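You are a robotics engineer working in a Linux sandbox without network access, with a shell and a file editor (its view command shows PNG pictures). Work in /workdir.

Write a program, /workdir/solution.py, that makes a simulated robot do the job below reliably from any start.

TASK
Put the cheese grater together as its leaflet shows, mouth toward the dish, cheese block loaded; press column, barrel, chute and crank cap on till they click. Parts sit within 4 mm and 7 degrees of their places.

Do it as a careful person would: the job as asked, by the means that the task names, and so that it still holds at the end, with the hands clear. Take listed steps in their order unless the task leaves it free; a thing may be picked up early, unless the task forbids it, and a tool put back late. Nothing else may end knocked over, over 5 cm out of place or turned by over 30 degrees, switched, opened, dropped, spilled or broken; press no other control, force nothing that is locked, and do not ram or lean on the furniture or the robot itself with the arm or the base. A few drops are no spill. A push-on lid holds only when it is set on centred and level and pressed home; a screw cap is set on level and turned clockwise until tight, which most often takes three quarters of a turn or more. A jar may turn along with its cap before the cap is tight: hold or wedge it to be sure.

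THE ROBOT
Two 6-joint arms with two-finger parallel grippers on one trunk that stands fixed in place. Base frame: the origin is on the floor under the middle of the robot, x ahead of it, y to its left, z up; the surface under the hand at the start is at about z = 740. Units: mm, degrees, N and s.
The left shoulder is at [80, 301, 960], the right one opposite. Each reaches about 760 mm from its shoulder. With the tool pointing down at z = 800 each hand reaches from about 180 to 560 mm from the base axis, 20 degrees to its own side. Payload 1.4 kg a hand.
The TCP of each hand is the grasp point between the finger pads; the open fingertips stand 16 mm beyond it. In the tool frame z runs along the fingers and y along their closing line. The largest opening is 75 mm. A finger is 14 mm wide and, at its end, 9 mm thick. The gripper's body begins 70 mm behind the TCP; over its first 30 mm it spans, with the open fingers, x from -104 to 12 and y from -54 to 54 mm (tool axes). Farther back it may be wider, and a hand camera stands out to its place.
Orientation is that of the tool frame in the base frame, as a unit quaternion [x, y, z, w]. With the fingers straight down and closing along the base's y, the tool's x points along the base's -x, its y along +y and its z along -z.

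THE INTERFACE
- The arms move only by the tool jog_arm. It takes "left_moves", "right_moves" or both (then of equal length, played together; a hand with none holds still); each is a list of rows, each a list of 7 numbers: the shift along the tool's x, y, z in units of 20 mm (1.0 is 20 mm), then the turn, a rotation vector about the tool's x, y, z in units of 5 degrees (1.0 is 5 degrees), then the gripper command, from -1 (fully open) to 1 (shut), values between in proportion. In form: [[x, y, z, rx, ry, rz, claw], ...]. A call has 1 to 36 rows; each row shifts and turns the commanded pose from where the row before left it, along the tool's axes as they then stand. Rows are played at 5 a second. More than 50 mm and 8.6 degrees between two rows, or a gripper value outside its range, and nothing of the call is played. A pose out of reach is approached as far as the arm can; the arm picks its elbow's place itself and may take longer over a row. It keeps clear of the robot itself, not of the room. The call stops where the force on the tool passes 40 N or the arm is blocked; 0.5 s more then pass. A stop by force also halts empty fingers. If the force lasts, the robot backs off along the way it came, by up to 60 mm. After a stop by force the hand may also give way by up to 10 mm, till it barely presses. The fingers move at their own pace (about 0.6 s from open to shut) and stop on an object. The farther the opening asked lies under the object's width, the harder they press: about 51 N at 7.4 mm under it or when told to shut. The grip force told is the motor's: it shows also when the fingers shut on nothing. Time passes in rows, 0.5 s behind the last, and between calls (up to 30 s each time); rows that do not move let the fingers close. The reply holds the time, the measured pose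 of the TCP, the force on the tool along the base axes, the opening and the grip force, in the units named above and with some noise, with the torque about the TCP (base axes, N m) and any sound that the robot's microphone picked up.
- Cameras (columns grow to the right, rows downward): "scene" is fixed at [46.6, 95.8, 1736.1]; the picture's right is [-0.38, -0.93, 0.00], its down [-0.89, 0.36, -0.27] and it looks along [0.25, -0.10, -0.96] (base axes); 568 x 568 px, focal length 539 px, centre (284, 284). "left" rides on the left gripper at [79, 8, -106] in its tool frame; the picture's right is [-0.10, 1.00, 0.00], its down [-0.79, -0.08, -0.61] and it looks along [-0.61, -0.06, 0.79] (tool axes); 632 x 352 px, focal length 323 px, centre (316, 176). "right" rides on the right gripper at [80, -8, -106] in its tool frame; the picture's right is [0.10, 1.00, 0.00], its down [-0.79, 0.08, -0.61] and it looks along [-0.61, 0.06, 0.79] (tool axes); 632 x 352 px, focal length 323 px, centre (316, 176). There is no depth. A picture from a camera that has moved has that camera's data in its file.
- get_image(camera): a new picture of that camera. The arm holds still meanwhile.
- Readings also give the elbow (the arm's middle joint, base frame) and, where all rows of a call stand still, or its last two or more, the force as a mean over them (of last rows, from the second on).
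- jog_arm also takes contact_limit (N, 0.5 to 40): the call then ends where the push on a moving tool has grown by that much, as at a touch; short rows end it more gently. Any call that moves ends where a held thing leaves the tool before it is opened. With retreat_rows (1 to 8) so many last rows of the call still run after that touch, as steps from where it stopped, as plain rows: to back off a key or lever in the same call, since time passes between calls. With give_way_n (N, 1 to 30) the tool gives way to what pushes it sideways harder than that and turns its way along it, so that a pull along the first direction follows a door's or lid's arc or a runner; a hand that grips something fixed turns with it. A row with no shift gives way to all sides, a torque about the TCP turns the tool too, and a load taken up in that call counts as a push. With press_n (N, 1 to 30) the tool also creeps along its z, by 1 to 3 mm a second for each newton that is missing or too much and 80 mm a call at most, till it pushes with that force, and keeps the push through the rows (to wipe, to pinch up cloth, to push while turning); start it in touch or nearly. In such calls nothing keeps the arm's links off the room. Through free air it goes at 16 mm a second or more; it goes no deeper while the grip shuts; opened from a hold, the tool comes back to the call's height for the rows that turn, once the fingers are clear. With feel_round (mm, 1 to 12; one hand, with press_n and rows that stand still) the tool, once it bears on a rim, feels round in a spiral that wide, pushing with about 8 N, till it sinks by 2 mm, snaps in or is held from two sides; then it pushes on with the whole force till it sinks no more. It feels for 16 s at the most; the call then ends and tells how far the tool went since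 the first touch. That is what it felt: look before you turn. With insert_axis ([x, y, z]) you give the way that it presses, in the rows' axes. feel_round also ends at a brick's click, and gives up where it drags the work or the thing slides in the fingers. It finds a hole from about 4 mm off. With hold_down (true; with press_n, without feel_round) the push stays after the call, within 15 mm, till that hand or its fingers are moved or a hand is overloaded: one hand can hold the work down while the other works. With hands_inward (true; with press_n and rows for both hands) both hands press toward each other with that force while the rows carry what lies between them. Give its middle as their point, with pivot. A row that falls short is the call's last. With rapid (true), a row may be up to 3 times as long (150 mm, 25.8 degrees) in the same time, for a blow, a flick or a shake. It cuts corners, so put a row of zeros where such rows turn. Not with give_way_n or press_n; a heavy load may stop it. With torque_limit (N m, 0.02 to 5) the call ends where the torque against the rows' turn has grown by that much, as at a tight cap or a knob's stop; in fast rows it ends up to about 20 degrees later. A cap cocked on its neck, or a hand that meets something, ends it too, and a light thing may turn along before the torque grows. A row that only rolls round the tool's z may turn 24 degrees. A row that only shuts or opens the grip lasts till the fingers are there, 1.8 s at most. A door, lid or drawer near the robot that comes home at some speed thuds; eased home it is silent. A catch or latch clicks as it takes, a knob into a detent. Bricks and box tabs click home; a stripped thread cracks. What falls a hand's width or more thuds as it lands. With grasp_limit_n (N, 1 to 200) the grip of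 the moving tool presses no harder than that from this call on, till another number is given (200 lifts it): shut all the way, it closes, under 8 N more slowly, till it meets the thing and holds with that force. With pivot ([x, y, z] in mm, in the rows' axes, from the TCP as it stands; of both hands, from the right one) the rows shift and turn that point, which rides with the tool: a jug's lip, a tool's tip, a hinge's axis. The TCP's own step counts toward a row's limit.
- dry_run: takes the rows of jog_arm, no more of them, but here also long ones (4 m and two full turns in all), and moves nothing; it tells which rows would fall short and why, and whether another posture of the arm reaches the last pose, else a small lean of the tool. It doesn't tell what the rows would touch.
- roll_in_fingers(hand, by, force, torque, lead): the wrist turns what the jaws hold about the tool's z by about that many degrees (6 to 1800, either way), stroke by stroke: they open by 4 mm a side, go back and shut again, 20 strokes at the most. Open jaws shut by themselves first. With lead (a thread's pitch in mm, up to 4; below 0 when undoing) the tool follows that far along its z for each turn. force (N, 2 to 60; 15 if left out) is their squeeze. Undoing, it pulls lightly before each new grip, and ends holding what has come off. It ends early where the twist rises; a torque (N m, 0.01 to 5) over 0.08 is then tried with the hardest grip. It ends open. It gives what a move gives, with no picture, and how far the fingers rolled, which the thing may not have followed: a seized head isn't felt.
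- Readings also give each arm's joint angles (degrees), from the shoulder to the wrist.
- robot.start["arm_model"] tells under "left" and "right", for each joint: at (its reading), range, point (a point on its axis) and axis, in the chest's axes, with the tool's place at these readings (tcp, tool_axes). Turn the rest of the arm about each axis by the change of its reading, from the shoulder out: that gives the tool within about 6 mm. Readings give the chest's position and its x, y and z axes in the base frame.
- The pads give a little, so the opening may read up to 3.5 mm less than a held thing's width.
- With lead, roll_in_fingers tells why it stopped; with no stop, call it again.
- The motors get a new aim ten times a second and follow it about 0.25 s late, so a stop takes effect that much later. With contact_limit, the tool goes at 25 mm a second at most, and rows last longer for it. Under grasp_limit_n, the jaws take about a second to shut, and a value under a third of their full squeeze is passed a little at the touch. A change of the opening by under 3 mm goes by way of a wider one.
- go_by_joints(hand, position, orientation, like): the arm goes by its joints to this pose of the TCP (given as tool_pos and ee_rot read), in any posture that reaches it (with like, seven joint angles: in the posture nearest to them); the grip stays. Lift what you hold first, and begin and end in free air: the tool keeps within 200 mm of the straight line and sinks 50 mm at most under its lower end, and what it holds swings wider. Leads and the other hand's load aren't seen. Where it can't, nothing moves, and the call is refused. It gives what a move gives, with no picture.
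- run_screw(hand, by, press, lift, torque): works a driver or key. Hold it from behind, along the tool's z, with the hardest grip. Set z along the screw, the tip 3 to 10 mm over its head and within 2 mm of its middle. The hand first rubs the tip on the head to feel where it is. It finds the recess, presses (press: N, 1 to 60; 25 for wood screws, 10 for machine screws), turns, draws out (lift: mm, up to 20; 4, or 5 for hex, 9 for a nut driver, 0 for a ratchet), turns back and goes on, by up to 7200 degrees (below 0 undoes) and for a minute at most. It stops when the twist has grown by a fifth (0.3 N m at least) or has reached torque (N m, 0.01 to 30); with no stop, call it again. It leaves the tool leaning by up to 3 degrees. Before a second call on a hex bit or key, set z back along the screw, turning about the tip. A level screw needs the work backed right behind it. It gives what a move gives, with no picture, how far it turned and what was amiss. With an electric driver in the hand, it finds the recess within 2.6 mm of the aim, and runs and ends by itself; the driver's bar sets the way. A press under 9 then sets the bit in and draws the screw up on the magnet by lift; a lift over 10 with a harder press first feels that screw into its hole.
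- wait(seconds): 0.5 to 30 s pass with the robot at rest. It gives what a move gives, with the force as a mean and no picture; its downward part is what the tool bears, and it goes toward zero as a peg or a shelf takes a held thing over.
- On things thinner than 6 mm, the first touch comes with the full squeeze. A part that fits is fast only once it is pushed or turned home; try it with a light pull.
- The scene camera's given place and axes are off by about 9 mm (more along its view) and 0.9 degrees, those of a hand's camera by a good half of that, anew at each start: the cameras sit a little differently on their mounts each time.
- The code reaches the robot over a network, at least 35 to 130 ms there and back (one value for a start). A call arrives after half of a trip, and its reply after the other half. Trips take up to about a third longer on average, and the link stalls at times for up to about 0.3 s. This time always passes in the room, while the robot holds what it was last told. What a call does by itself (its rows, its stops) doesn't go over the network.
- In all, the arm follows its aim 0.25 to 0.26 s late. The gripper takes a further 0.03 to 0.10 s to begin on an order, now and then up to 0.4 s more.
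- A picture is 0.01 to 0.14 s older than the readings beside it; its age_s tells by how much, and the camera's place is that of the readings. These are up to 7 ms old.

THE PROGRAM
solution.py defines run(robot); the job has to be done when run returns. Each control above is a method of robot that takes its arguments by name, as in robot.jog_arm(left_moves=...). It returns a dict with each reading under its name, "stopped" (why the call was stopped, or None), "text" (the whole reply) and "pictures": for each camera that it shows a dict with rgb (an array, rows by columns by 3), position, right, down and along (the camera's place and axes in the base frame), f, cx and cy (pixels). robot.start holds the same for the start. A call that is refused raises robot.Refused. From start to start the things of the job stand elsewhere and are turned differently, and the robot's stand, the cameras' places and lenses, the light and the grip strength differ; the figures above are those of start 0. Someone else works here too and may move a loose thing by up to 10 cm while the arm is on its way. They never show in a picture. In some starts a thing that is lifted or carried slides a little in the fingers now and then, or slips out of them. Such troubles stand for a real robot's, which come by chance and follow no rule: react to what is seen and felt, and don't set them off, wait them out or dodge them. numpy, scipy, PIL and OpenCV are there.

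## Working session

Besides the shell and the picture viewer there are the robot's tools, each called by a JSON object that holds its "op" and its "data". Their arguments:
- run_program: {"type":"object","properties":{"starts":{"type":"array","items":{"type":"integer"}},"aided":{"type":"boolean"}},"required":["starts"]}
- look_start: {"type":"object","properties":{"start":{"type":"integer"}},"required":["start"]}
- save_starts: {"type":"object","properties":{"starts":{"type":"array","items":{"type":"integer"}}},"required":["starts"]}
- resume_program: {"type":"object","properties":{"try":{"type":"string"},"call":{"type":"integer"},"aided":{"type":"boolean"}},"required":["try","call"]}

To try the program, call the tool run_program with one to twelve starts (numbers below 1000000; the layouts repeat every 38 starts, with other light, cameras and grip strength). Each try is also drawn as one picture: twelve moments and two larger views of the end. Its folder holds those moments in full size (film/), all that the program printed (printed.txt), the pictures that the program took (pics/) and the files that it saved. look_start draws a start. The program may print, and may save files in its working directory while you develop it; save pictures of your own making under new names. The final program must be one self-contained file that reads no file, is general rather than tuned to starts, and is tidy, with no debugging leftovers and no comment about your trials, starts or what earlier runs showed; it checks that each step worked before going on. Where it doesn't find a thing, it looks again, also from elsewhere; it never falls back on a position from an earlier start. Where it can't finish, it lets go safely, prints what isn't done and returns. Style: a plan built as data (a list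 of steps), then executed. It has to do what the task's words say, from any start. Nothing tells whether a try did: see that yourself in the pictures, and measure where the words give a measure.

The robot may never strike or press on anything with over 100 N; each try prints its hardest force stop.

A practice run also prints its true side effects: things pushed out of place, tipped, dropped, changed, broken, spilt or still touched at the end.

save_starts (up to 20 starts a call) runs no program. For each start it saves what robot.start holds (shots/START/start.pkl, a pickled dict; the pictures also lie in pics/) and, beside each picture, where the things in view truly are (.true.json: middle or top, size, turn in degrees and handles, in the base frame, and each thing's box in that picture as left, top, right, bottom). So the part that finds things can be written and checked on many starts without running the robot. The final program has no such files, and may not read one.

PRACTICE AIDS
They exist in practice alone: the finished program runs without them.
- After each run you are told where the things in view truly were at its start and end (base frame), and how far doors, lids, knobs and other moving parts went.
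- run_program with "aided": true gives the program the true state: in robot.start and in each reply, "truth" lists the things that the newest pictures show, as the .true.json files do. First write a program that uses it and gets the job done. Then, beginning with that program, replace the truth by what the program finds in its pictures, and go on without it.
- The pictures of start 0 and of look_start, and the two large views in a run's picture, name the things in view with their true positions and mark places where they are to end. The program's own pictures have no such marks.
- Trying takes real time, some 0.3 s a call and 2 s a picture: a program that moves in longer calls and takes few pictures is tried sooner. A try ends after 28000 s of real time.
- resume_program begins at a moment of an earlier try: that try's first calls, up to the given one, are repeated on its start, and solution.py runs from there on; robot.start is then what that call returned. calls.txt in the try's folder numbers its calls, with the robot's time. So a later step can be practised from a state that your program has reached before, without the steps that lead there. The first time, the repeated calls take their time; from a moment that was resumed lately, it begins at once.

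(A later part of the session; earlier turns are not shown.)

```bash
cd /workdir && wc -l src/*.py dev/*.py
```

```text
   128 src/a_geometry.py
   157 src/b_shape.py
    77 src/c_parts.py
   266 src/d_view.py
   160 src/e_belief.py
    83 src/f_scene.py
   124 src/g_space.py
    72 src/h_grasps.py
   209 src/i_driver.py
   109 src/j_cell.py
    71 src/k_planner.py
   106 src/l_skills.py
   170 src/m_fitting.py
    48 src/z_main.py
    29 dev/an1.py
     5 dev/an2.py
     7 dev/an3.py
    15 dev/an4.py
    38 dev/arm0.py
    33 dev/armfit.py
    24 dev/armfit2.py
    58 dev/ba.py
    34 dev/base.py
    30 dev/col.py
    31 dev/det.py
    81 dev/devlog.py
    38 dev/ekf.py
    21 dev/exp1.py
    22 dev/exp2.py
    42 dev/fake.py
    75 dev/fing.py
    53 dev/fit1.py
    38 dev/kin.py
    19 dev/kin0.py
    33 dev/lib0.py
    17 dev/m_settle.py
     8 dev/main.py
    48 dev/models0.py
     7 dev/mont.py
    19 dev/montage.py
    11 dev/pl.py
    11 dev/plot.py
   105 dev/probe_collect.py
     6 dev/prof.py
    23 dev/sheet.py
    24 dev/sq.py
    19 dev/t.py
    18 dev/t2.py
  2822 total
```

```bash
cd /workdir && cat src/i_driver.py src/j_cell.py
```

```text
# ---------------------------------------------------------------- moving the arms

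class Setback(Exception):
    """Something did not go as planned; the step may be tried again."""


class Hand(Linkage):
    """One arm. Each joint trails its aim by `lag` degrees: by its friction, and by what it pushes.

    `haven` is a pose in free air to which the hand can go straight back."""

    FRICTION = np.array([0.08, 0.16, 0.15, 0.6, 0.55, 0.5])
    STIFFNESS = np.array([6, 6, 6, 0.45, 0.45, 0.45])

    def __init__(self, belief, name, start):
        super().__init__(belief, SIDES[name])
        self.name, self.claw, self.lag = name, -1.0, np.zeros(6)
        self.held, self.grip = None, 0.0
        self.read(start)
        self.haven = self.world()
        picture = start["pictures"][name]
        given = pose(picture["position"], Rotation.from_matrix(np.c_[picture["right"], picture["down"], picture["along"]]).as_matrix())
        self.camera = Body(belief)
        self.camera.put(self, inv(self.reading) @ given, spread(3, 3, 7, 0.3, 0.3, 0.3))

    def read(self, reply):
        self.reading = pose(reply[self.name + "_tool_pos"], Rotation.from_quat(reply[self.name + "_ee_rot"]).as_matrix())
        self.angles = np.delete(reply[self.name + "_joint angles"], 2)
        self.gap = max(reply[self.name + "_finger_gap"], 0.0)
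        self.force = np.array(reply[self.name + "_contact_force"])
        q = joints_for(self.side, self.reading)
        self.moved_to(q if np.isfinite(q).all() else self.angles)

    def load_balls(self):
        """The balls of the fingers and of what they hold."""
        load = [carried(self.held.local, self.held.shape.balls)] if self.held else []
        return np.vstack([finger_balls(self.gap), *load])

    def balls(self):
        return arm_balls(self.frames, self.load_balls())

    def idle_lag(self, turns=0.0):
        return np.clip(self.lag + turns, -self.FRICTION, self.FRICTION)

    def turns_for(self, target, point, force=np.zeros(3)):
        """How the aims must change for a point of the tool to reach its place in a true pose, and to push there.

        A wrist joint is not turned back for a trifle: the big joints make up for it."""
        here = apply(self.world(), point)
        levers = np.array([np.cross(T[:3, :3] @ axis, here - T[:3, 3]) for T, axis in zip(self.frames, joint_axes(self.side))]).T
        turns = self.joints_at(target) - self.joints_at(self.world())
        if not np.isfinite(turns).all():
            raise Setback(f"the {self.name} hand does not reach there")
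        turns[3:] *= ((turns * self.lag > 0) | (np.abs(turns) > 0.5))[3:]
        miss = apply(target, point) - apply(self.frames_at(self.q + turns)[-1], point)
        turns[:3] += np.linalg.lstsq(np.radians(levers[:, :3]), miss, rcond=0.06)[0]
        turns += force @ levers / 1000 / self.STIFFNESS
        return np.where(np.abs(turns) > 0.02, turns + self.FRICTION * np.sign(turns), self.idle_lag()) - self.lag


@dataclass
class Track:
    """A hand's straight way to a true pose of its TCP. `point` of the tool is kept on it, and pushes with `push`."""
    hand: Hand
    end: np.ndarray
    way: np.ndarray
    point: np.ndarray
    push: float = 0.0
    idle: float = 2.5

    def at(self, short):
        return pose(-short * self.way) @ self.end

    def miss(self):
        return apply(self.end, self.point) - apply(self.hand.world(), self.point)

    def short(self):
        return self.miss() @ self.way

    def resistance(self):
        return max(-self.hand.force @ self.way - self.idle, 0)

    def left(self):
        """How far there truly is to go, allowing for the arm's bending."""
        return self.short() + BENDING * self.resistance()

    def turns(self, short):
        return self.hand.turns_for(self.at(short), self.point, self.push * self.way)


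class Driver:
    """Plays paths on the robot and keeps the readings up to date."""

    ROW = np.array([20.0, 20, 20, 5, 5, 5])

    def __init__(self, robot, belief):
        self.robot, self.clicks, self.pops = robot, 0, 0
        self.hands = [Hand(belief, name, robot.start) for name in SIDES]

    def other(self, hand):
        return self.hands[hand is self.hands[0]]

    def jog(self, paths, still=1, **options):
        """Takes the aims of each hand's joints through a list of changes, and then stands still for some rows."""
        rows, angles = {}, {hand: hand.angles for hand in paths}
        for hand, path in paths.items():
            poses = linkage(hand.side, hand.q + hand.lag + np.vstack([np.zeros(6), *path]))[-1]
            steps = [to_step(step) for step in inv(poses[:-1]) @ poses[1:]] + [np.zeros(6)] * still
            rows[hand.name + "_moves"] = [[*map(float, step / self.ROW), hand.claw] for step in steps]
        for first in range(0, len(steps), 36):
            try:
                reply = self.robot.jog_arm(**{name: moves[first:first + 36] for name, moves in rows.items()}, **options)
            except self.robot.Refused as refusal:
                raise Setback(f"a move was refused: {refusal}") from refusal
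            for hand in self.hands:
                hand.read(reply)
            heard = " ".join(line for line in reply["text"].splitlines() if line.startswith("heard"))
            self.clicks, self.pops = self.clicks + heard.count("snap"), self.pops + heard.count("pop")
            LOG("jog", self, rows, options, reply)  # dev
            if reply["stopped"]:
                for hand in paths:
                    hand.lag = np.zeros(6)
                raise Setback(f"a move was stopped: {reply['stopped']}")
        for hand, path in paths.items():
            hand.lag = hand.lag + (path[-1] if len(path) else 0) - (hand.angles - angles[hand])

    def nudge(self, turns):
        """Changes the aims of each hand's joints in a straight line."""
        count = max(int(np.abs(turn * (1.5, 1.5, 1.3, 0.8, 0.7, 0.5)).max() / 2.5) for turn in turns.values()) + 1
        self.jog({hand: np.outer(np.arange(1, count + 1) / count, turn) for hand, turn in turns.items()})

    def set_gap(self, hand, gap, **options):
        claw = float(np.clip(1 - 2 * gap / OPEN, -1, 1))
        if claw != hand.claw:
            hand.claw = claw
            self.jog({hand: []}, still=3, **options)

    def follow(self, hand, route):
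        """Goes through joint angles in free air, easing in and out."""
        line = np.vstack([joint_line(a, b, 0.3) for a, b in zip(route, route[1:])])
        readings = linkage(hand.side, line)[-1]
        distances, angles = apart(readings[:-1], readings[1:])
        along = np.r_[0, np.cumsum(np.maximum(distances / (26 if hand.held else 36), angles / 6.5))]
        rows, at = [line[0]], 0.0
        while at < along[-1]:
            at += min(1, 0.35 + 0.5 * at, 0.2 + 0.4 * (along[-1] - at))
            rows.append(line[min(np.searchsorted(along, at), len(along) - 1)])
        hand.lag = hand.idle_lag()
        self.jog({hand: np.array(rows[1:] or rows) - line[0]})
        for turns in np.diff(rows, axis=0):
            hand.lag = hand.idle_lag(turns)
        hand.haven = hand.world()

    def step_to(self, hand, target, point=np.zeros(3)):
        """One short move through free air to a true pose of the TCP."""
        way = unit(target[:3, 3] - hand.world()[:3, 3])
        hand.lag = hand.idle_lag()
        self.nudge({hand: hand.turns_for(target, point)})
        LOG("step", self, hand, target, point)  # dev
        if hand.force @ way < -15 and (target - hand.world())[:3, 3] @ way > 2.5:
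            self.relax(hand)
            raise Setback(f"the {hand.name} hand met something")

    def creep(self, hand, target, pace, point=np.zeros(3)):
        """Goes straight to a true pose in short moves, each of which makes up for the last one's error."""
        start = hand.world()
        step = to_step(inv(start) @ target)
        count = int(max(norm(step[:3]) / pace, norm(step[3:]) / 6)) + 1
        for k in range(1, count + 1):
            self.step_to(hand, start @ from_step(step * k / count), point)

    def line_up(self, track, short, within, pace):
        """Comes to a place on a track, with the track's point this near to the line."""
        self.creep(track.hand, track.at(short), pace, track.point)
        track.idle += min(track.resistance(), 6)
        for tries in range(8):
            misses = norm(np.cross(track.miss(), track.way)), 0.5 * abs(track.short() - short), 0.5 * apart(track.hand.world(), track.end)[1]
            if max(misses) < within * (1 + 0.1 * tries):
                break
            self.step_to(track.hand, track.at(short), track.point)
        track.hand.lag = track.hand.idle_lag()

    def slide(self, track, short, newtons, pace):
        """Goes on along a track till it is this short of the end, something clicks, or this force gets it no farther."""
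        clicks, stalls = self.clicks, 0
        for _ in range(80):
            before = track.short()
            if track.left() < short + 0.3 or self.clicks > clicks or stalls > 1 or track.resistance() > newtons + 2:
                break
            step = np.clip(track.left() - short, 0.8, pace)
            self.nudge({track.hand: track.turns(before - step)})
            LOG("slide", self, track)  # dev
            if before - track.short() > 0.45 * step:
                track.push, stalls = max(track.push - 1, 0), 0
            else:
                stalls += track.push >= newtons - 2
                track.push = min(1.15 * track.push + 1.5, newtons - 2)

    def relax(self, *hands):
        """Takes the push off."""
        for share in (0.5, 0.7, 1, 1, 1):
            if all(np.all(np.abs(hand.lag) < hand.FRICTION + 0.08) for hand in hands):
                break
            self.nudge({hand: -share * hand.lag for hand in hands})

    def picture(self, hand):
        self.jog({hand: []})
        picture = self.robot.get_image(camera=hand.name)["pictures"][hand.name]
        return View(picture["rgb"], picture["f"], (picture["cx"] - 0.5, picture["cy"] - 0.5))
# ---------------------------------------------------------------- looking and travelling

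SURVEY = (("right", 350, -200), ("right", 520, -130), ("right", 560, 50), ("right", 330, 40),
          ("left", 330, 330), ("left", 520, 330), ("left", 600, 200), ("left", 430, 150), ("left", 290, 170))
REST = np.array([0.0, -25, 102, 78, 90, 0])


class Cell(Driver):
    """The robot, with what it knows of its surroundings."""

    def __init__(self, robot):
        self.scene, self.room, self.rng = Scene(), Room(), np.random.default_rng(0)
        self.parts, self.belief, self.surveyed = self.scene.parts, self.scene.belief, False
        self.snaps, self.move = 0, None
        super().__init__(robot, self.belief)

    def space(self, without=(), hand=None):
        """What is to be kept clear of: the room, the parts that are not in a hand, and the arm beside this one."""
        placed = [(part.shape, part.world()) for part in self.scene.known() if part not in without and part.bearer not in self.hands]
        if not self.surveyed:
            placed.append((CLUTTER, HERE))
        return Space(self.room, placed, self.other(hand).balls() if hand else None)

    def travel(self, hand, goal):
        """Goes through free air to these joint angles."""
        space, extra = self.space(hand=hand), hand.load_balls()
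        route = find_route(lambda q: space.clearance(arm_balls(hand.frames_at(q), extra)), hand.q, goal, self.rng)
        if route is None:
            raise Setback(f"no way was found for the {hand.name} arm")
        self.follow(hand, route)

    def go(self, hand, target):
        self.travel(hand, joints_for(hand.side, hand.reading_at(target)))

    def park(self, hand):
        if np.abs(hand.q - REST).max() > 5:
            self.travel(hand, REST)

    def look(self, hand, seek=()):
        view = self.picture(hand)
        view.block_fingers(inv(hand.camera.local), hand.gap)
        view.screens = [(Screen(carried(inv(hand.camera.world()), self.other(hand).balls())), HERE)]
        matches = self.scene.study(view, hand.camera, seek)
        self.room.study(view, hand.camera.world())
        self.view = view
        LOG("look", self, hand, view, matches)  # dev
        return matches

    def find_fingers(self, hand):
        """Finds how the camera sits on the hand."""
        for gap in (OPEN, 30, 0):
            self.set_gap(hand, gap)
            match = best_match(self.picture(hand), finger_shape(hand.gap), *self.belief.doubt(hand.camera, hand), [])
            LOG("fingers", self, hand, match)  # dev
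            if match and match.support > 0.45:
                self.belief.learn(hand.camera, hand, match.seen_at, *match.evidence())

    def viewpoint(self, hand, point, distance, whim, side):
        """The joint angles from which the camera best sees a point from this side, in the upper half of its picture."""
        heading = np.degrees(np.arctan2(*(point - shoulder(hand.side))[1::-1]))
        yaw, tilt, lean = grid(np.arange(-90, 91, 15), np.arange(-20, 61, 10), (-25, 0, 25)).T
        eye = apply(hand.camera.local, distance * unit((0, -0.22, 1)))
        tools = pose(point) @ spin(Z, heading) @ spin(X, lean) @ spin(Y, -tilt) @ spin(Z, yaw) @ DOWN @ pose(-eye)
        joints = hand.joints_at(tools)
        askew = np.abs(tilt + 5) + np.abs(lean)
        if side is not None:
            askew = 0.2 * askew + 90 * norm(unit((tools @ hand.camera.local)[:, :3, 3] - point) - unit(side), axis=1)
        costs = askew + 0.3 * np.abs(yaw) + whim * self.rng.normal(size=len(yaw))
        usable = np.flatnonzero(leeway(joints) > 6)
        if len(usable):
            balls = arm_balls(hand.frames_at(joints[usable]), hand.load_balls())
            usable = usable[self.space(hand=hand).clearance(balls) > 15]
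        return joints[usable[costs[usable].argmin()]] if len(usable) else None

    def look_at(self, hand, point, distance, whim=0, seek=(), side=None):
        joints = self.viewpoint(hand, np.array(point, float), distance, whim, side)
        if joints is None:
            return {}
        self.travel(hand, joints)
        return self.look(hand, seek)

    def sweep(self, done, whim, seek=()):
        """Looks over the table, hand by hand, till `done` says that it is enough."""
        for name, x, y in SURVEY:
            if done():
                return
            hand = self.hands[name == "right"]
            self.park(self.other(hand))
            self.look_at(hand, np.r_[(x, y) + whim * self.rng.normal(size=2), TABLE], 370 - whim, whim, seek)

    def survey(self):
        def all_found():
            return all(part.known() and part.sightings > 1 for part in self.parts.values() if part.name != "hopper")

        for hand in self.hands:
            self.find_fingers(hand)
        self.sweep(lambda: False, 0)
        for whim in (20, 40):
            self.sweep(all_found, whim)
        self.surveyed = True
        if self.parts["hopper"].local is not None:
            self.room.mill = self.parts["hopper"].world()[1, 3] - 85
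        places = [part.world()[:2, 3] for part in self.scene.known() if part.name != "hopper"]
        self.span = np.min(places, 0), np.max(places, 0)


CLUTTER = Shape()
CLUTTER.prism([(300, 500, 0), (300, 500, 105)], standing(500, 0, 0))
CLUTTER.done()
```

```bash
cd /workdir && cat src/k_planner.py src/l_skills.py
```

```text
# ---------------------------------------------------------------- choosing hands, grasps and stops

@dataclass
class Move:
    """One carry: which hand takes the part how, and to which of its goals or to which stop on the table."""
    hand: Hand
    grasp: np.ndarray
    width: float
    gap: float
    score: float
    goal: int = None
    stop: np.ndarray = None
    origin: np.ndarray = None


class Planner(Cell):
    STOP_COST = 7.0

    def __init__(self, robot):
        super().__init__(robot)
        self.grasps = {name: Grasps(name, self.parts.get(name, self.parts["drum"]).shape) for name in GRIPS}

    def stops(self, part, space):
        """Sets of poses at spots on the table that are well apart from each other and from the other things."""
        turns = spin(Z, np.arange(0, 360, 20))
        rests, radius = turns[:5] if part.period == 1 else turns, norm(part.shape.corners[:, :2], axis=1).max()
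        if part.name == "drum":
            lying = turns[:, None] @ part.shape.resting(spin(Y, 92.2)) @ spin(Z, (0, 90, 180, 270))
            rests, radius = np.vstack([rests, *lying]), 50
        spots = grid(*(np.arange(low, high + 1, 12) for low, high in zip(*self.span)), [TABLE + 8])
        room = space.clearance(np.c_[spots, np.full(len(spots), radius)][:, None], table=False)
        room -= 0.01 * norm(spots[:, :2] - (400, 60), axis=1)
        while room.max() > 6:
            spot = spots[room.argmax()]
            room[norm(spots - spot, axis=1) < 42] = 0
            yield standing(*spot[:2], 0) @ rests

    def choose(self, part, lift, goals, away, costs):
        """The first carry on the best way of the part to one of these poses, if need be by way of the table."""
        grasps, space = self.grasps[part.name], self.space([part])

        def rate(places, away):
            return np.hstack([grasps.rate(hand, space, places, away) for hand in self.hands])

        def weaker(a, b):
            return 0.8 * np.minimum(a, b) + 0.1 * (a + b)

        taking, ending = rate(part.world()[None], lift)[0], rate(goals, away) - np.tile(costs, 2)
        enough = weaker(taking.max(), ending.max()) - self.STOP_COST - 2
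        scores = weaker(taking, ending.max(0))
        stops, stopping = [HERE], np.full((1, len(scores)), -np.inf)
        onward = stopping
        for places in self.stops(part, space):
            if scores.max() >= enough - len(stops) / 400:
                break
            stops, stopping, worth = [*stops, *places], np.vstack([stopping, rate(places, 45 * Z)]), ending.max(0)
            for _ in range(2):
                onward = weaker(stopping, weaker(stopping, worth).max(1, keepdims=True)) - self.STOP_COST
                worth = np.maximum(worth, onward.max(0))
            scores = weaker(taking, worth)
        best = scores.argmax()
        LOG("choose", self, part, taking, ending, stops, scores)  # dev
        if scores[best] == -np.inf:
            raise Setback(f"no grasp takes the {part.name} to its place")
        side, k = divmod(best, len(grasps.poses))
        move = Move(self.hands[side], grasps.poses[k], grasps.widths[k], grasps.gaps[k], scores[best])
        if ending[:, best].max() >= onward[:, best].max():
            move.goal = ending[:, best].argmax()
        else:
            move.stop = stops[onward[:, best].argmax()]
        return move
# ---------------------------------------------------------------- handling the parts

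class Handler(Planner):
    def locate(self, part):
        """Searches for a part that is not where it was."""
        for whim in (0, 20, 40):
            self.sweep(part.known, whim)
        if not part.known():
            raise Setback(f"the {part.name} was not found")

    def read_square(self):
        """Looks at the drum's shaft from close by, and turns the drum's frame to the flats of its square."""
        drum, scores = self.parts["drum"], []
        there = drum.world()
        point, axis = apply(there, 82 * Z), there[:3, 2]
        across = unit(np.cross(axis, Z + 0.3 * X))
        sides = [axis + spoke for spoke in spokes(3)] if axis[2] > 0.7 else [axis + 1.3 * Z + k * across for k in (-0.8, 0.8, 0)]
        hands = [hand for hand in self.hands if not hand.held and self.viewpoint(hand, point, 170, 0, sides[0]) is not None]
        for hand in sorted(hands, key=lambda hand: norm(point - shoulder(hand.side))):
            self.park(self.other(hand))
            self.set_gap(hand, OPEN)
            for side in sides:
                if "drum" in self.look_at(hand, point, 170, side=side):
                    scores.append(self.scene.square_scores(self.view, hand.camera))
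                    LOG("square", self, ROLLS[scores[-1].argmax()], scores[-1].max())  # dev
            if np.sum(scores, 0).max() > 0.3:
                break
        if not scores or not drum.known():
            raise Setback("the drum's shaft was not seen")
        drum.roll(ROLLS[np.sum(scores, 0).argmax()])
        drum.roll(90 * np.argmin((drum.world() @ spin(Z, (0, 90, 180, 270)))[:, 2, 0]))
        LOG("rolled", self, drum)  # dev

    def seize(self, part, move):
        """Brings the fingers round a part, looking on the way, and shuts them."""
        hand, planned = move.hand, part.world()

        def track():
            end = part.world() @ move.grasp
            return Track(hand, end, end[:3, 2], np.zeros(3))

        self.park(self.other(hand))
        self.set_gap(hand, move.gap)
        self.go(hand, track().at(HOVER))
        for back, seek in ((24, [part.name] * (part.name != "drum" and part.bearer is None)), (0, [])):
            if part.name not in self.look(hand, seek) or np.any(np.array(apart(planned, part.world())) > 12):
                raise Setback(f"the {part.name} is not where it was")
            self.line_up(track(), back, 2.0 if back else 0.9, 16 if back else 8)
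        self.set_gap(hand, 0, grasp_limit_n=SQUEEZE.get(part.name, 200))
        if not -5 < hand.gap - move.width < 3:
            self.set_gap(hand, move.gap)
            raise Setback(f"the {part.name} was not caught")
        held = inv(hand.world()) @ part.world()
        hand.held, hand.grip, self.move = part, hand.gap, move
        part.put(hand, shift(y=-(held @ move.grasp)[1, 3]) @ held, spread(1, 1, 1, 1.5, 1.5, 1.5))

    def pick(self, part, move, away):
        self.seize(part, move)
        move.hand.haven = pose(away) @ move.hand.world()
        self.creep(move.hand, move.hand.haven, 23)
        self.inspect(move.hand)

    def check_grip(self, hand):
        part = hand.held
        if hand.gap < hand.grip - 2.5:
            hand.held = part.bearer = part.local = None
            self.scene.fallen.add(part)
            raise Setback(f"the {part.name} slipped from the fingers")

    def inspect(self, hand):
        """Looks at what the hand holds, and at what lies beyond."""
        part = hand.held
        self.check_grip(hand)
        for slide in (1.2, 5):
            into = adjoint(inv(part.local))
            self.belief.forget(part.slot, into @ spread(slide, 0.2, slide, 0.3, 2 * slide, 0.3) @ into.T, 1.0)
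            matches = self.look(hand)
            if part.name in matches:
                return matches
        raise Setback(f"the {part.name} is not seen in the fingers")

    def release(self, move):
        hand = move.hand
        self.set_gap(hand, min(move.gap, move.width + 16))
        hand.held, hand.haven = None, hand.world() @ shift(z=-HOVER)

    def withdraw(self, hand):
        if apart(hand.world(), hand.haven)[0] > 4:
            self.creep(hand, hand.haven, 19)

    def set_down(self, part, move, there):
        hand = move.hand

        def track():
            return Track(hand, there @ inv(part.local), -Z, apply(part.local, part.shape.middle))

        self.go(hand, track().at(45))
        self.inspect(hand)
        down = track()
        self.line_up(down, 3, 1.5, 14)
        self.slide(down, -4, 2, 2)
        self.relax(hand)
        self.release(move)
        part.lay(there, 3, 3)
        self.withdraw(hand)
        self.look(hand, [part.name] * (part.name != "drum"))
```

```bash
cd /workdir && cat src/m_fitting.py src/z_main.py dev/main.py dev/devlog.py dev/lg.sh
```

```text
# ---------------------------------------------------------------- putting the parts together

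class Joining:
    """A held part on its way to its seat."""

    def __init__(self, seat, at, hand, base):
        self.seat, self.at, self.hand, self.part, self.base = seat, at, hand, hand.held, base
        self.aside, self.twist, self.backing = np.zeros(3), 0.0, None

    def track(self):
        there, tip = self.base.world() @ self.at, np.array(self.seat.tip, float)
        end = there @ pose(tip + self.aside) @ spin(Z, self.twist) @ pose(-tip) @ inv(self.part.local)
        return Track(self.hand, end, self.seat.way * there[:3, 2], apply(self.part.local, tip))


class Fitter(Handler):
    SEARCH = np.vstack([np.zeros((2, 3)), 1.3 * spokes(4), 2.4 * spokes(6)[[1, 4, 2, 5, 0, 3]]])

    def fetch(self, seat):
        """Gets the part into a hand, held so that it can go on its seat."""
        part, base = self.parts[seat.part], self.parts[seat.base]
        for _ in range(5):
            for needed in (base, part):
                self.locate(needed)
            if seat.part == "drum":
                self.read_square()
            goals = base.world() @ seat.variants() @ shift(z=-seat.way * seat.left)
            away = -seat.way * goals[0, :3, 2] * (seat.depth - seat.left + 25)
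            lift = away if part.bearer else 45 * Z
            move = self.choose(part, lift, goals, away, seat.costs(self.grasps[part.name].poses))
            move.origin = None if part.bearer else part.world()
            self.pick(part, move, lift)
            if move.stop is None:
                return move
            self.set_down(part, move, move.stop)
        raise Setback(f"the {part.name} could not be taken the right way")

    def engage(self, joining):
        """Lines the part up with its seat and takes it in as far as a light push does."""
        hand, seat = joining.hand, joining.seat
        for joining.aside in self.SEARCH:
            self.creep(hand, joining.track().at(seat.depth + 9), 9)
            self.inspect(hand)
            if not joining.base.known():
                raise Setback(f"the {seat.base} is not where it was")
            track = joining.track()
            self.line_up(track, seat.depth + 2, 0.6, 3.6)
            LOG("press", self, joining, "lined")  # dev
            self.slide(track, seat.depth - 5, 3.5, 1.5)
            if track.left() < seat.depth - 3:
                self.slide(track, seat.left, 4, 3 if seat.left else 2)
                LOG("press", self, joining, "engaged")  # dev
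                return track
            LOG("press", self, joining, "missed")  # dev
            self.relax(hand)
        raise Setback(f"the {seat.part} did not go in")

    def lower(self, joining, track):
        """Lets the part come to rest."""
        if not joining.seat.left:
            self.slide(track, -3, 4, 1.5)
        return track

    def drive(self, joining, track):
        """Presses harder and harder till this part has clicked, and any that had come undone below it."""
        for _ in range(4):
            if self.clicks - self.pops <= self.snaps or track.left() > 2.5:
                self.slide(track, -4, joining.seat.push, 1.2)
        return track

    def twist_on(self, joining, track):
        """Tries the crank at other turns till it takes the square, and then turns it to hang down."""
        for twist in (7, -7, 14, -14, 22, -22, 32, -32, 42, None):
            if track.left() < 4:
                break
            if twist is None:
                raise Setback("the crank did not take the square")
            self.relax(joining.hand)
            joining.twist = twist
            track = joining.track()
            self.line_up(track, 10.5, 0.8, 3)
            self.slide(track, 0, 4, 1.5)
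            LOG("press", self, joining, f"twist {twist}")  # dev
        self.slide(track, -1.5, 4, 1.5)
        self.relax(joining.hand)
        joining.base.roll(joining.twist)
        down = -joining.base.world()[2, :2]
        joining.twist = np.clip(np.degrees(np.arctan2(down[1], down[0])), -25, 25)
        upright = joining.track()
        if leeway(joining.hand.joints_at(np.array([upright.end, upright.end @ shift(z=-HOVER)]))).min() > 2:
            self.creep(joining.hand, upright.at(track.short()), 3, track.point)
            joining.base.roll(joining.twist)
        joining.twist = 0
        return joining.track()

    def pinch(self, joining, track):
        """Presses the cap on with both hands at once, so that the grater bears none of it."""
        backing, clicks = joining.backing, self.clicks
        home = backing.short()
        for push in np.arange(2, joining.seat.push, 1.5):
            if self.clicks > joining.clicks and track.left() < 3:
                break
            track.push = backing.push = push
            self.nudge({track.hand: track.turns(track.short() - 0.5), backing.hand: backing.turns(home - BENDING * push)})
            LOG("slide", self, track)  # dev
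            LOG("slide", self, backing)  # dev
        self.relax(track.hand, backing.hand)
        return track

    def fit(self, seat):
        move = self.fetch(seat)
        hand, part, base = move.hand, self.parts[seat.part], self.parts[seat.base]
        joining = Joining(seat, seat.variants()[move.goal], hand, base)
        self.go(hand, joining.track().at(seat.depth + 25))
        self.inspect(hand)
        if seat.base == "drum":
            joining.backing = self.back_drum([self.other(hand)])
        joining.clicks = self.clicks
        track = getattr(self, seat.finish)(joining, self.engage(joining))
        LOG("press", self, joining, "finished")  # dev
        self.relax(hand)
        LOG("press", self, joining, "relaxed")  # dev
        short = track.short() * (seat.part != "cheese")
        part.put(base, joining.at @ shift(z=-seat.way * short), spread(1, 1, 2, 1.5, 1.5, 3))
        self.release(move)
        self.snaps += seat.push > 10
        self.withdraw(hand)
        if seat.part == "drum":
            self.look(hand)
            hand = self.back_drum(self.hands).hand
        for either in self.hands:
            self.withdraw(either)
        self.loosen()
        self.look(hand)
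        LOG("seated", self, part, joining.at)  # dev
        if seat.part == "drum":
            self.read_square()

    def loosen(self):
        """Allows for what a push may have done to the parts that are together."""
        for part in self.scene.known():
            if part.name == "foot":
                self.belief.forget(part.slot, spread(0.7, 0.7, 0, 0, 0, 0.4), 1.0)
            elif isinstance(part.bearer, Part):
                self.belief.forget(part.slot, spread(0.5, 0.5, 0.5, 0.5, 0.5, 0.5), 1.0)

    def back_drum(self, hands):
        """Sets two fingertips against the drum's flange, pushes it home and stays there."""
        drum, barrel, grasps = self.parts["drum"], self.parts["barrel"], self.grasps["flange"]
        axis = barrel.world()[:3, 0]

        def flange():
            return pose(drum.world()[:3, 3], (barrel.world() @ spin(Y, 90))[:3, :3])

        scores = np.array([grasps.rate(hand, self.space(hand=hand), flange()[None], -20 * axis)[0] for hand in hands])
        LOG("backing", self, scores.max(1))  # dev
        if scores.max() == -np.inf:
            raise Setback("no hand gets behind the drum")
        side, k = np.unravel_index(scores.argmax(), scores.shape)
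        hand = hands[side]
        self.set_gap(hand, 47)
        self.go(hand, pose(-20 * axis) @ flange() @ grasps.poses[k])
        self.look(hand)
        track = Track(hand, flange() @ grasps.poses[k], axis, 16 * Z)
        self.line_up(track, 0, 0.9, 7)
        self.slide(track, drum.local[0, 3] + DRUM_HOME - 9, 3, 1.3)
        self.relax(hand)
        drum.local[0, 3] = -DRUM_HOME
        self.belief.forget(drum.slot, spread(0.5, 0.5, 2, 0.5, 0.5, 0), 1.0)
        return track
# ---------------------------------------------------------------- the job

@dataclass
class Seat:
    """Where a part goes on its base, and how."""
    part: str
    base: str
    at: np.ndarray
    period: float
    depth: float
    finish: str
    push: float = 0
    way: int = -1
    left: float = 0
    tip: tuple = (0, 0, 0)
    play: tuple = (0,)

    def variants(self):
        return self.at @ spin(Z, grid(np.arange(0, 360, self.period), self.play).sum(1))

    def costs(self, grasps):
        """For each variant and grasp: for being turned, for a seat out of the camera's sight, and for pushing askew."""
        ahead = apply(inv(grasps), self.tip + 15 * self.way * Z) - (80, 0, -106)
        blind = np.clip(np.degrees(np.arctan2(ahead[:, 0], ahead[:, 2])) + 14, 0, 20) * (self.way < 0)
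        askew = np.degrees(np.arccos(np.clip(self.way * grasps[:, 2, 2], -1, 1)))
        return 0.6 * np.abs(grid(np.arange(0, 360, self.period), self.play)[:, 1:]) + 0.5 * blind + 0.002 * self.push * askew


BENDING, DRUM_HOME = 0.15, 41.4
SQUEEZE = {"cheese": 15, "dish": 20}
PLAN = [
    Seat("dish", "foot", shift(-35.5, 0, 13.1), 30, 5, "lower"),
    Seat("column", "foot", shift(45, 0, 17.6), 90, 19, "drive", 28),
    Seat("barrel", "foot", shift(41, 0, 71.6), 360, 15, "drive", 28),
    Seat("drum", "barrel", shift(-41.4, 0, 48) @ spin(Y, 90), 90, 60, "lower", 0, 1, 9, (0, 0, 68), (0, 5, -5, 12, -12, 25, -25)),
    Seat("crank", "drum", shift(25.2, 0, 76.3), 360, 20, "twist_on", tip=(-25.2, 0, 0)),
    Seat("cap", "drum", shift(z=87), 30, 9, "pinch", 24),
    Seat("chute", "barrel", shift(4, 0, 76), 180, 10, "drive", 28),
    Seat("cheese", "chute", shift(z=-3), 180, 46, "lower", left=24),
    Seat("pusher", "chute", shift(z=33), 180, 10, "lower"),
]


def run(robot):
    fitter = Fitter(robot)
    fitter.survey()
    for seat in PLAN:
        fitter.fit(seat)
def run(robot):
    robot=Counting(robot)
    try:
        f=RESTORE(robot,BLOB)
        for seat in PLAN[5:]:
            CHECKPOINT(f,seat.part); f.fit(seat)
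        CHECKPOINT(f,'end')
    except Exception: P(traceback.format_exc()); print(traceback.format_exc()[-200:])
# dev-only logging
import pickle, time, io, base64, traceback, zlib, re
np.set_printoptions(precision=1, suppress=True, linewidth=250)
_NAMES={'grater foot':'foot','cheese dish':'dish','grater column':'column','grater barrel':'barrel','grater drum':'drum','grater crank':'crank','crank cap':'cap','feed chute':'chute','cheese block':'cheese','cheese pusher':'pusher'}
_S=dict(calls=0,truth={},f=None,t=0,n=0)
def P(*a):
    if _S['f'] is None: _S['f']=open('log.txt','w')
    print(f"[{_S['calls']} {_S['t']:.0f}s]",*a,file=_S['f'],flush=True)
def DEBUG(*a): pass
class Counting:
    def __init__(s,r): s.r=r; s.start=r.start; s.Refused=r.Refused
    def __getattr__(s,n):
        def f(**k):
            _S['calls']+=1
            out=getattr(s.r,n)(**k); _S['t']=out.get('time_s',_S['t'])
            tr=out.get('truth')
            if tr and n=='get_image':
                for t in (tr['things'] if isinstance(tr,dict) else tr):
                    if t['name'] in _NAMES: _S['truth'][_NAMES[t['name']]]=(_S['calls'],t)
            return out
        return f
def _fmt(T): return f"{T[:3,3]} yaw {yaw_of(T):.0f} tilt {np.degrees(np.arccos(np.clip(T[2,2],-1,1))):.0f}"
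def _tr(n):
    if n not in _S['truth']: return ''
    c,t=_S['truth'][n]; return f"truth@{c} {t['centre']} yaw {t['yaw']} tilt {t['tilt']} z {t['foot_top_z']}"
def LOG(kind,c,*a):
    if kind=='jog':
        rows,opt,r=a
        for k,v in rows.items():
            h=c.hands[k.startswith('right')]; v=np.array(v); W=h.world()
            P(' jog',h.name[0],len(v),'sum',(v[:,:6].sum(0)*c.ROW),'at',W[:3,3],'F',h.force,'gap',h.gap,opt or '',r['stopped'] or '')
        t=[l for l in r['text'].splitlines() if l and not re.match(r'(left|right|time|chest|truth)',l)]
        if t: P('   text:',' | '.join(t)[:400])
    elif kind=='look':
        h,view,m=a; seen=inv(h.camera.world())
        P('LOOK',h.name[0],' '.join(f'{n}:{x.support:.2f}/{x.count}/{x.surprise:.0f}' for n,x in m.items()),'| miss',[p.name for p in c.parts.values() if p.misses and p.known()],'lost',[p.name for p in c.parts.values() if not p.known()])
        if h.held: P('   held',to_step(h.held.local))
        im=cv2.resize(view.rgb[:,:,::-1],None,fx=2,fy=2,interpolation=cv2.INTER_CUBIC); kn=c.scene.known()
        for p in kn:
            at=seen@p.world(); s=Sighting(view,p.shape,at,[(o.shape,seen@o.world()) for o in kn if o is not p],reach=3)
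            if not len(s.points): continue
            for q,w in zip(view.project(apply(at,s.points))*2+.5,s.equations(at,1.0)[2]):
                cv2.circle(im,(int(q[0]*16),int(q[1]*16)),14,((0,255,0) if p.name in m else (0,255,255)) if w>.3 else (255,0,255),-1,cv2.LINE_AA,4)
        cv2.imwrite(f"look_{_S['calls']:04d}.jpg",im,[cv2.IMWRITE_JPEG_QUALITY,85])
    elif kind=='fingers':
        h,m=a; P('fingers',h.name,m and round(m.support,2),h.camera.local[:3,3])
    elif kind=='choose':
        p,taking,ending,stops,scores=a
        P('CHOOSE',p.name,_fmt(p.world()),_tr(p.name),f'take {taking.max():.0f} end {ending.max():.0f} direct {np.minimum(taking,ending.max(0)).max():.0f} stops {len(stops)} score {scores.max():.0f}')
    elif kind=='press':
        j,n=a; P('PRESS',n,j.part.name,f'left {j.track().left():.1f}',to_step(inv(j.base.world()@j.at)@j.part.world()),'F',j.hand.force,'clicks',c.clicks,c.pops)
    elif kind=='slide':
        t,=a; P('  slide',t.hand.name[0],f'short {t.short():.1f} left {t.left():.1f} push {t.push:.1f} res {-t.hand.force@t.way:.1f} side',t.miss()-t.way*t.short(),'F',t.hand.force,'lag',t.hand.lag)
    elif kind=='step':
        h,t,p=a; P('  step',h.name[0],'miss',apply(t,p)-apply(h.world(),p),f'{apart(t,h.world())[1]:.1f}','lag',h.lag)
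    elif kind=='seated':
        p,at=a; P('SEATED',p.name,to_step(inv(at)@p.local),_tr(p.name),'|',_tr(p.bearer.name))
    elif kind=='rolled': P('ROLLED',_fmt(a[0].world()),'x',a[0].world()[:3,0]*57.3,_tr('drum'))
    else: P(kind,*a)
class _Pk(pickle.Pickler):
    def persistent_id(s,o):
        if isinstance(o,type) and globals().get(o.__name__) is o and o.__module__==Shape.__module__: return ('class',o.__name__)
        if isinstance(o,(Counting,View,Grasps)): return ('none',)
        if isinstance(o,Shape): return ('none',)
    def reducer_override(s,o):
        if type(o).__module__==Shape.__module__ and not isinstance(o,type): return (object.__new__,(type(o),),o.__dict__)
        return NotImplemented
class _Un(pickle.Unpickler):
    def persistent_load(s,i): return globals()[i[1]] if i[0]=='class' else None
def CHECKPOINT(c,tag):
    b=io.BytesIO(); _Pk(b).dump((c,_S['calls'])); open(f"ck_{tag}.bin",'wb').write(zlib.compress(b.getvalue())); P('CHECKPOINT',tag)
def RESTORE(robot,blob):
    c,_S['calls']=_Un(io.BytesIO(zlib.decompress(base64.b64decode(blob)))).load(); c.robot=robot; sh=catalogue()
    for n,p in c.parts.items(): p.shape=sh[n]; p.colours,p.mark,p.period,p.support=LOOKS[n]
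    PATCH(c,robot); c.scene.square=sh['square']; c.grasps={n:Grasps(n,c.parts.get(n,c.parts["drum"]).shape) for n in GRIPS}
    return c
def PATCH(c,robot):
    for k,v in dict(clicks=0,pops=0,snaps=0,move=None).items(): c.__dict__.setdefault(k,v)
    c.scene.__dict__.setdefault('fallen',set())
    for h in c.hands:
        for k,v in dict(lag=np.zeros(6),haven=h.world(),angles=np.delete(robot.start[h.name+'_joint angles'],2) if h.name+'_joint angles' in robot.start else h.q).items(): h.__dict__.setdefault(k,v)
#!/bin/bash
# lg.sh run [from] [n]: log without jogs and held lines
grep -v ' jog\|   held\|  step\|  slide' runs/$1*/log.txt | sed 's/| miss \[\] lost \[\]//; s/lost \[\]//; s/\([a-z]*:0\?\.[0-9]*\)\/[0-9]*\/[0-9]*/\1/g; s/\.0\([], ]\)/\1/g; s/:0\./:./g' | cut -c1-${W:-210} | tail -n +${2:-1} | head -${3:-100}
```

{"op": "resume_program", "data": {"try": "015_start0", "call": 474, "aided": true}}

```text
start 0: the program ran to its end; ended at 916 s after 277 calls; force stops 0; side effects: none; picture: runs/019_start0/film.png
truly, at the start (base frame, mm): grater foot middle [272.0, 101.0, 758.0], turned -90.0 degrees; cheese dish middle [391.0, 176.0, 757.0], turned 102.0 degrees; grater drum middle [517.0, 74.0, 788.0], turned -111.0 degrees; grater crank middle [414.0, -1.0, 759.0], turned 148.0 degrees; cheese block middle [311.0, -155.0, 758.0], turned 77.0 degrees; cheese pusher middle [517.0, -130.0, 771.0], turned 15.0 degrees; grater column middle [254.0, 239.0, 774.0], turned 165.0 degrees; grater barrel middle [518.0, 299.0, 783.0], turned -96.0 degrees; crank cap middle [410.0, 351.0, 747.0], turned 65.0 degrees; feed chute middle [293.0, -88.0, 761.0], turned 164.0 degrees; cast iron pot middle [335.0, -485.0, 778.0], turned -90.0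 degrees; mill hopper middle [365.0, -280.0, 770.0], turned 0.0 degrees; cross bar middle [530.0, -460.0, 751.0], turned -180.0 degrees; sieve disc middle [300.0, -665.0, 751.0], turned 90.0 degrees; mill paddle middle [435.0, -670.0, 786.0], turned 120.0 degrees; mill crank middle [535.0, -641.0, 760.0], turned -90.0 degrees
truly, at the end (base frame, mm): grater foot middle [272.0, 101.0, 758.0], turned -90.0 degrees; cheese dish middle [271.0, 136.0, 770.0], turned 75.0 degrees; grater drum middle [272.0, 55.0, 860.0], turned -178.0 degrees; grater crank middle [277.0, 9.0, 834.0], turned 19.0 degrees; cheese block middle [273.0, 55.0, 903.0], turned 93.0 degrees; cheese pusher middle [274.0, 55.0, 952.0], turned 93.0 degrees; grater column middle [272.0, 56.0, 793.0], turned 0.0 degrees; grater barrel middle [272.0, 60.0, 856.0], turned -88.0 degrees; crank cap middle [274.0, 8.0, 860.0], turned 2.0 degrees; feed chute middle [272.0, 56.0, 914.0], turned 93.0 degrees; mill hopper middle [365.0, -280.0, 770.0], turned 0.0 degrees
```

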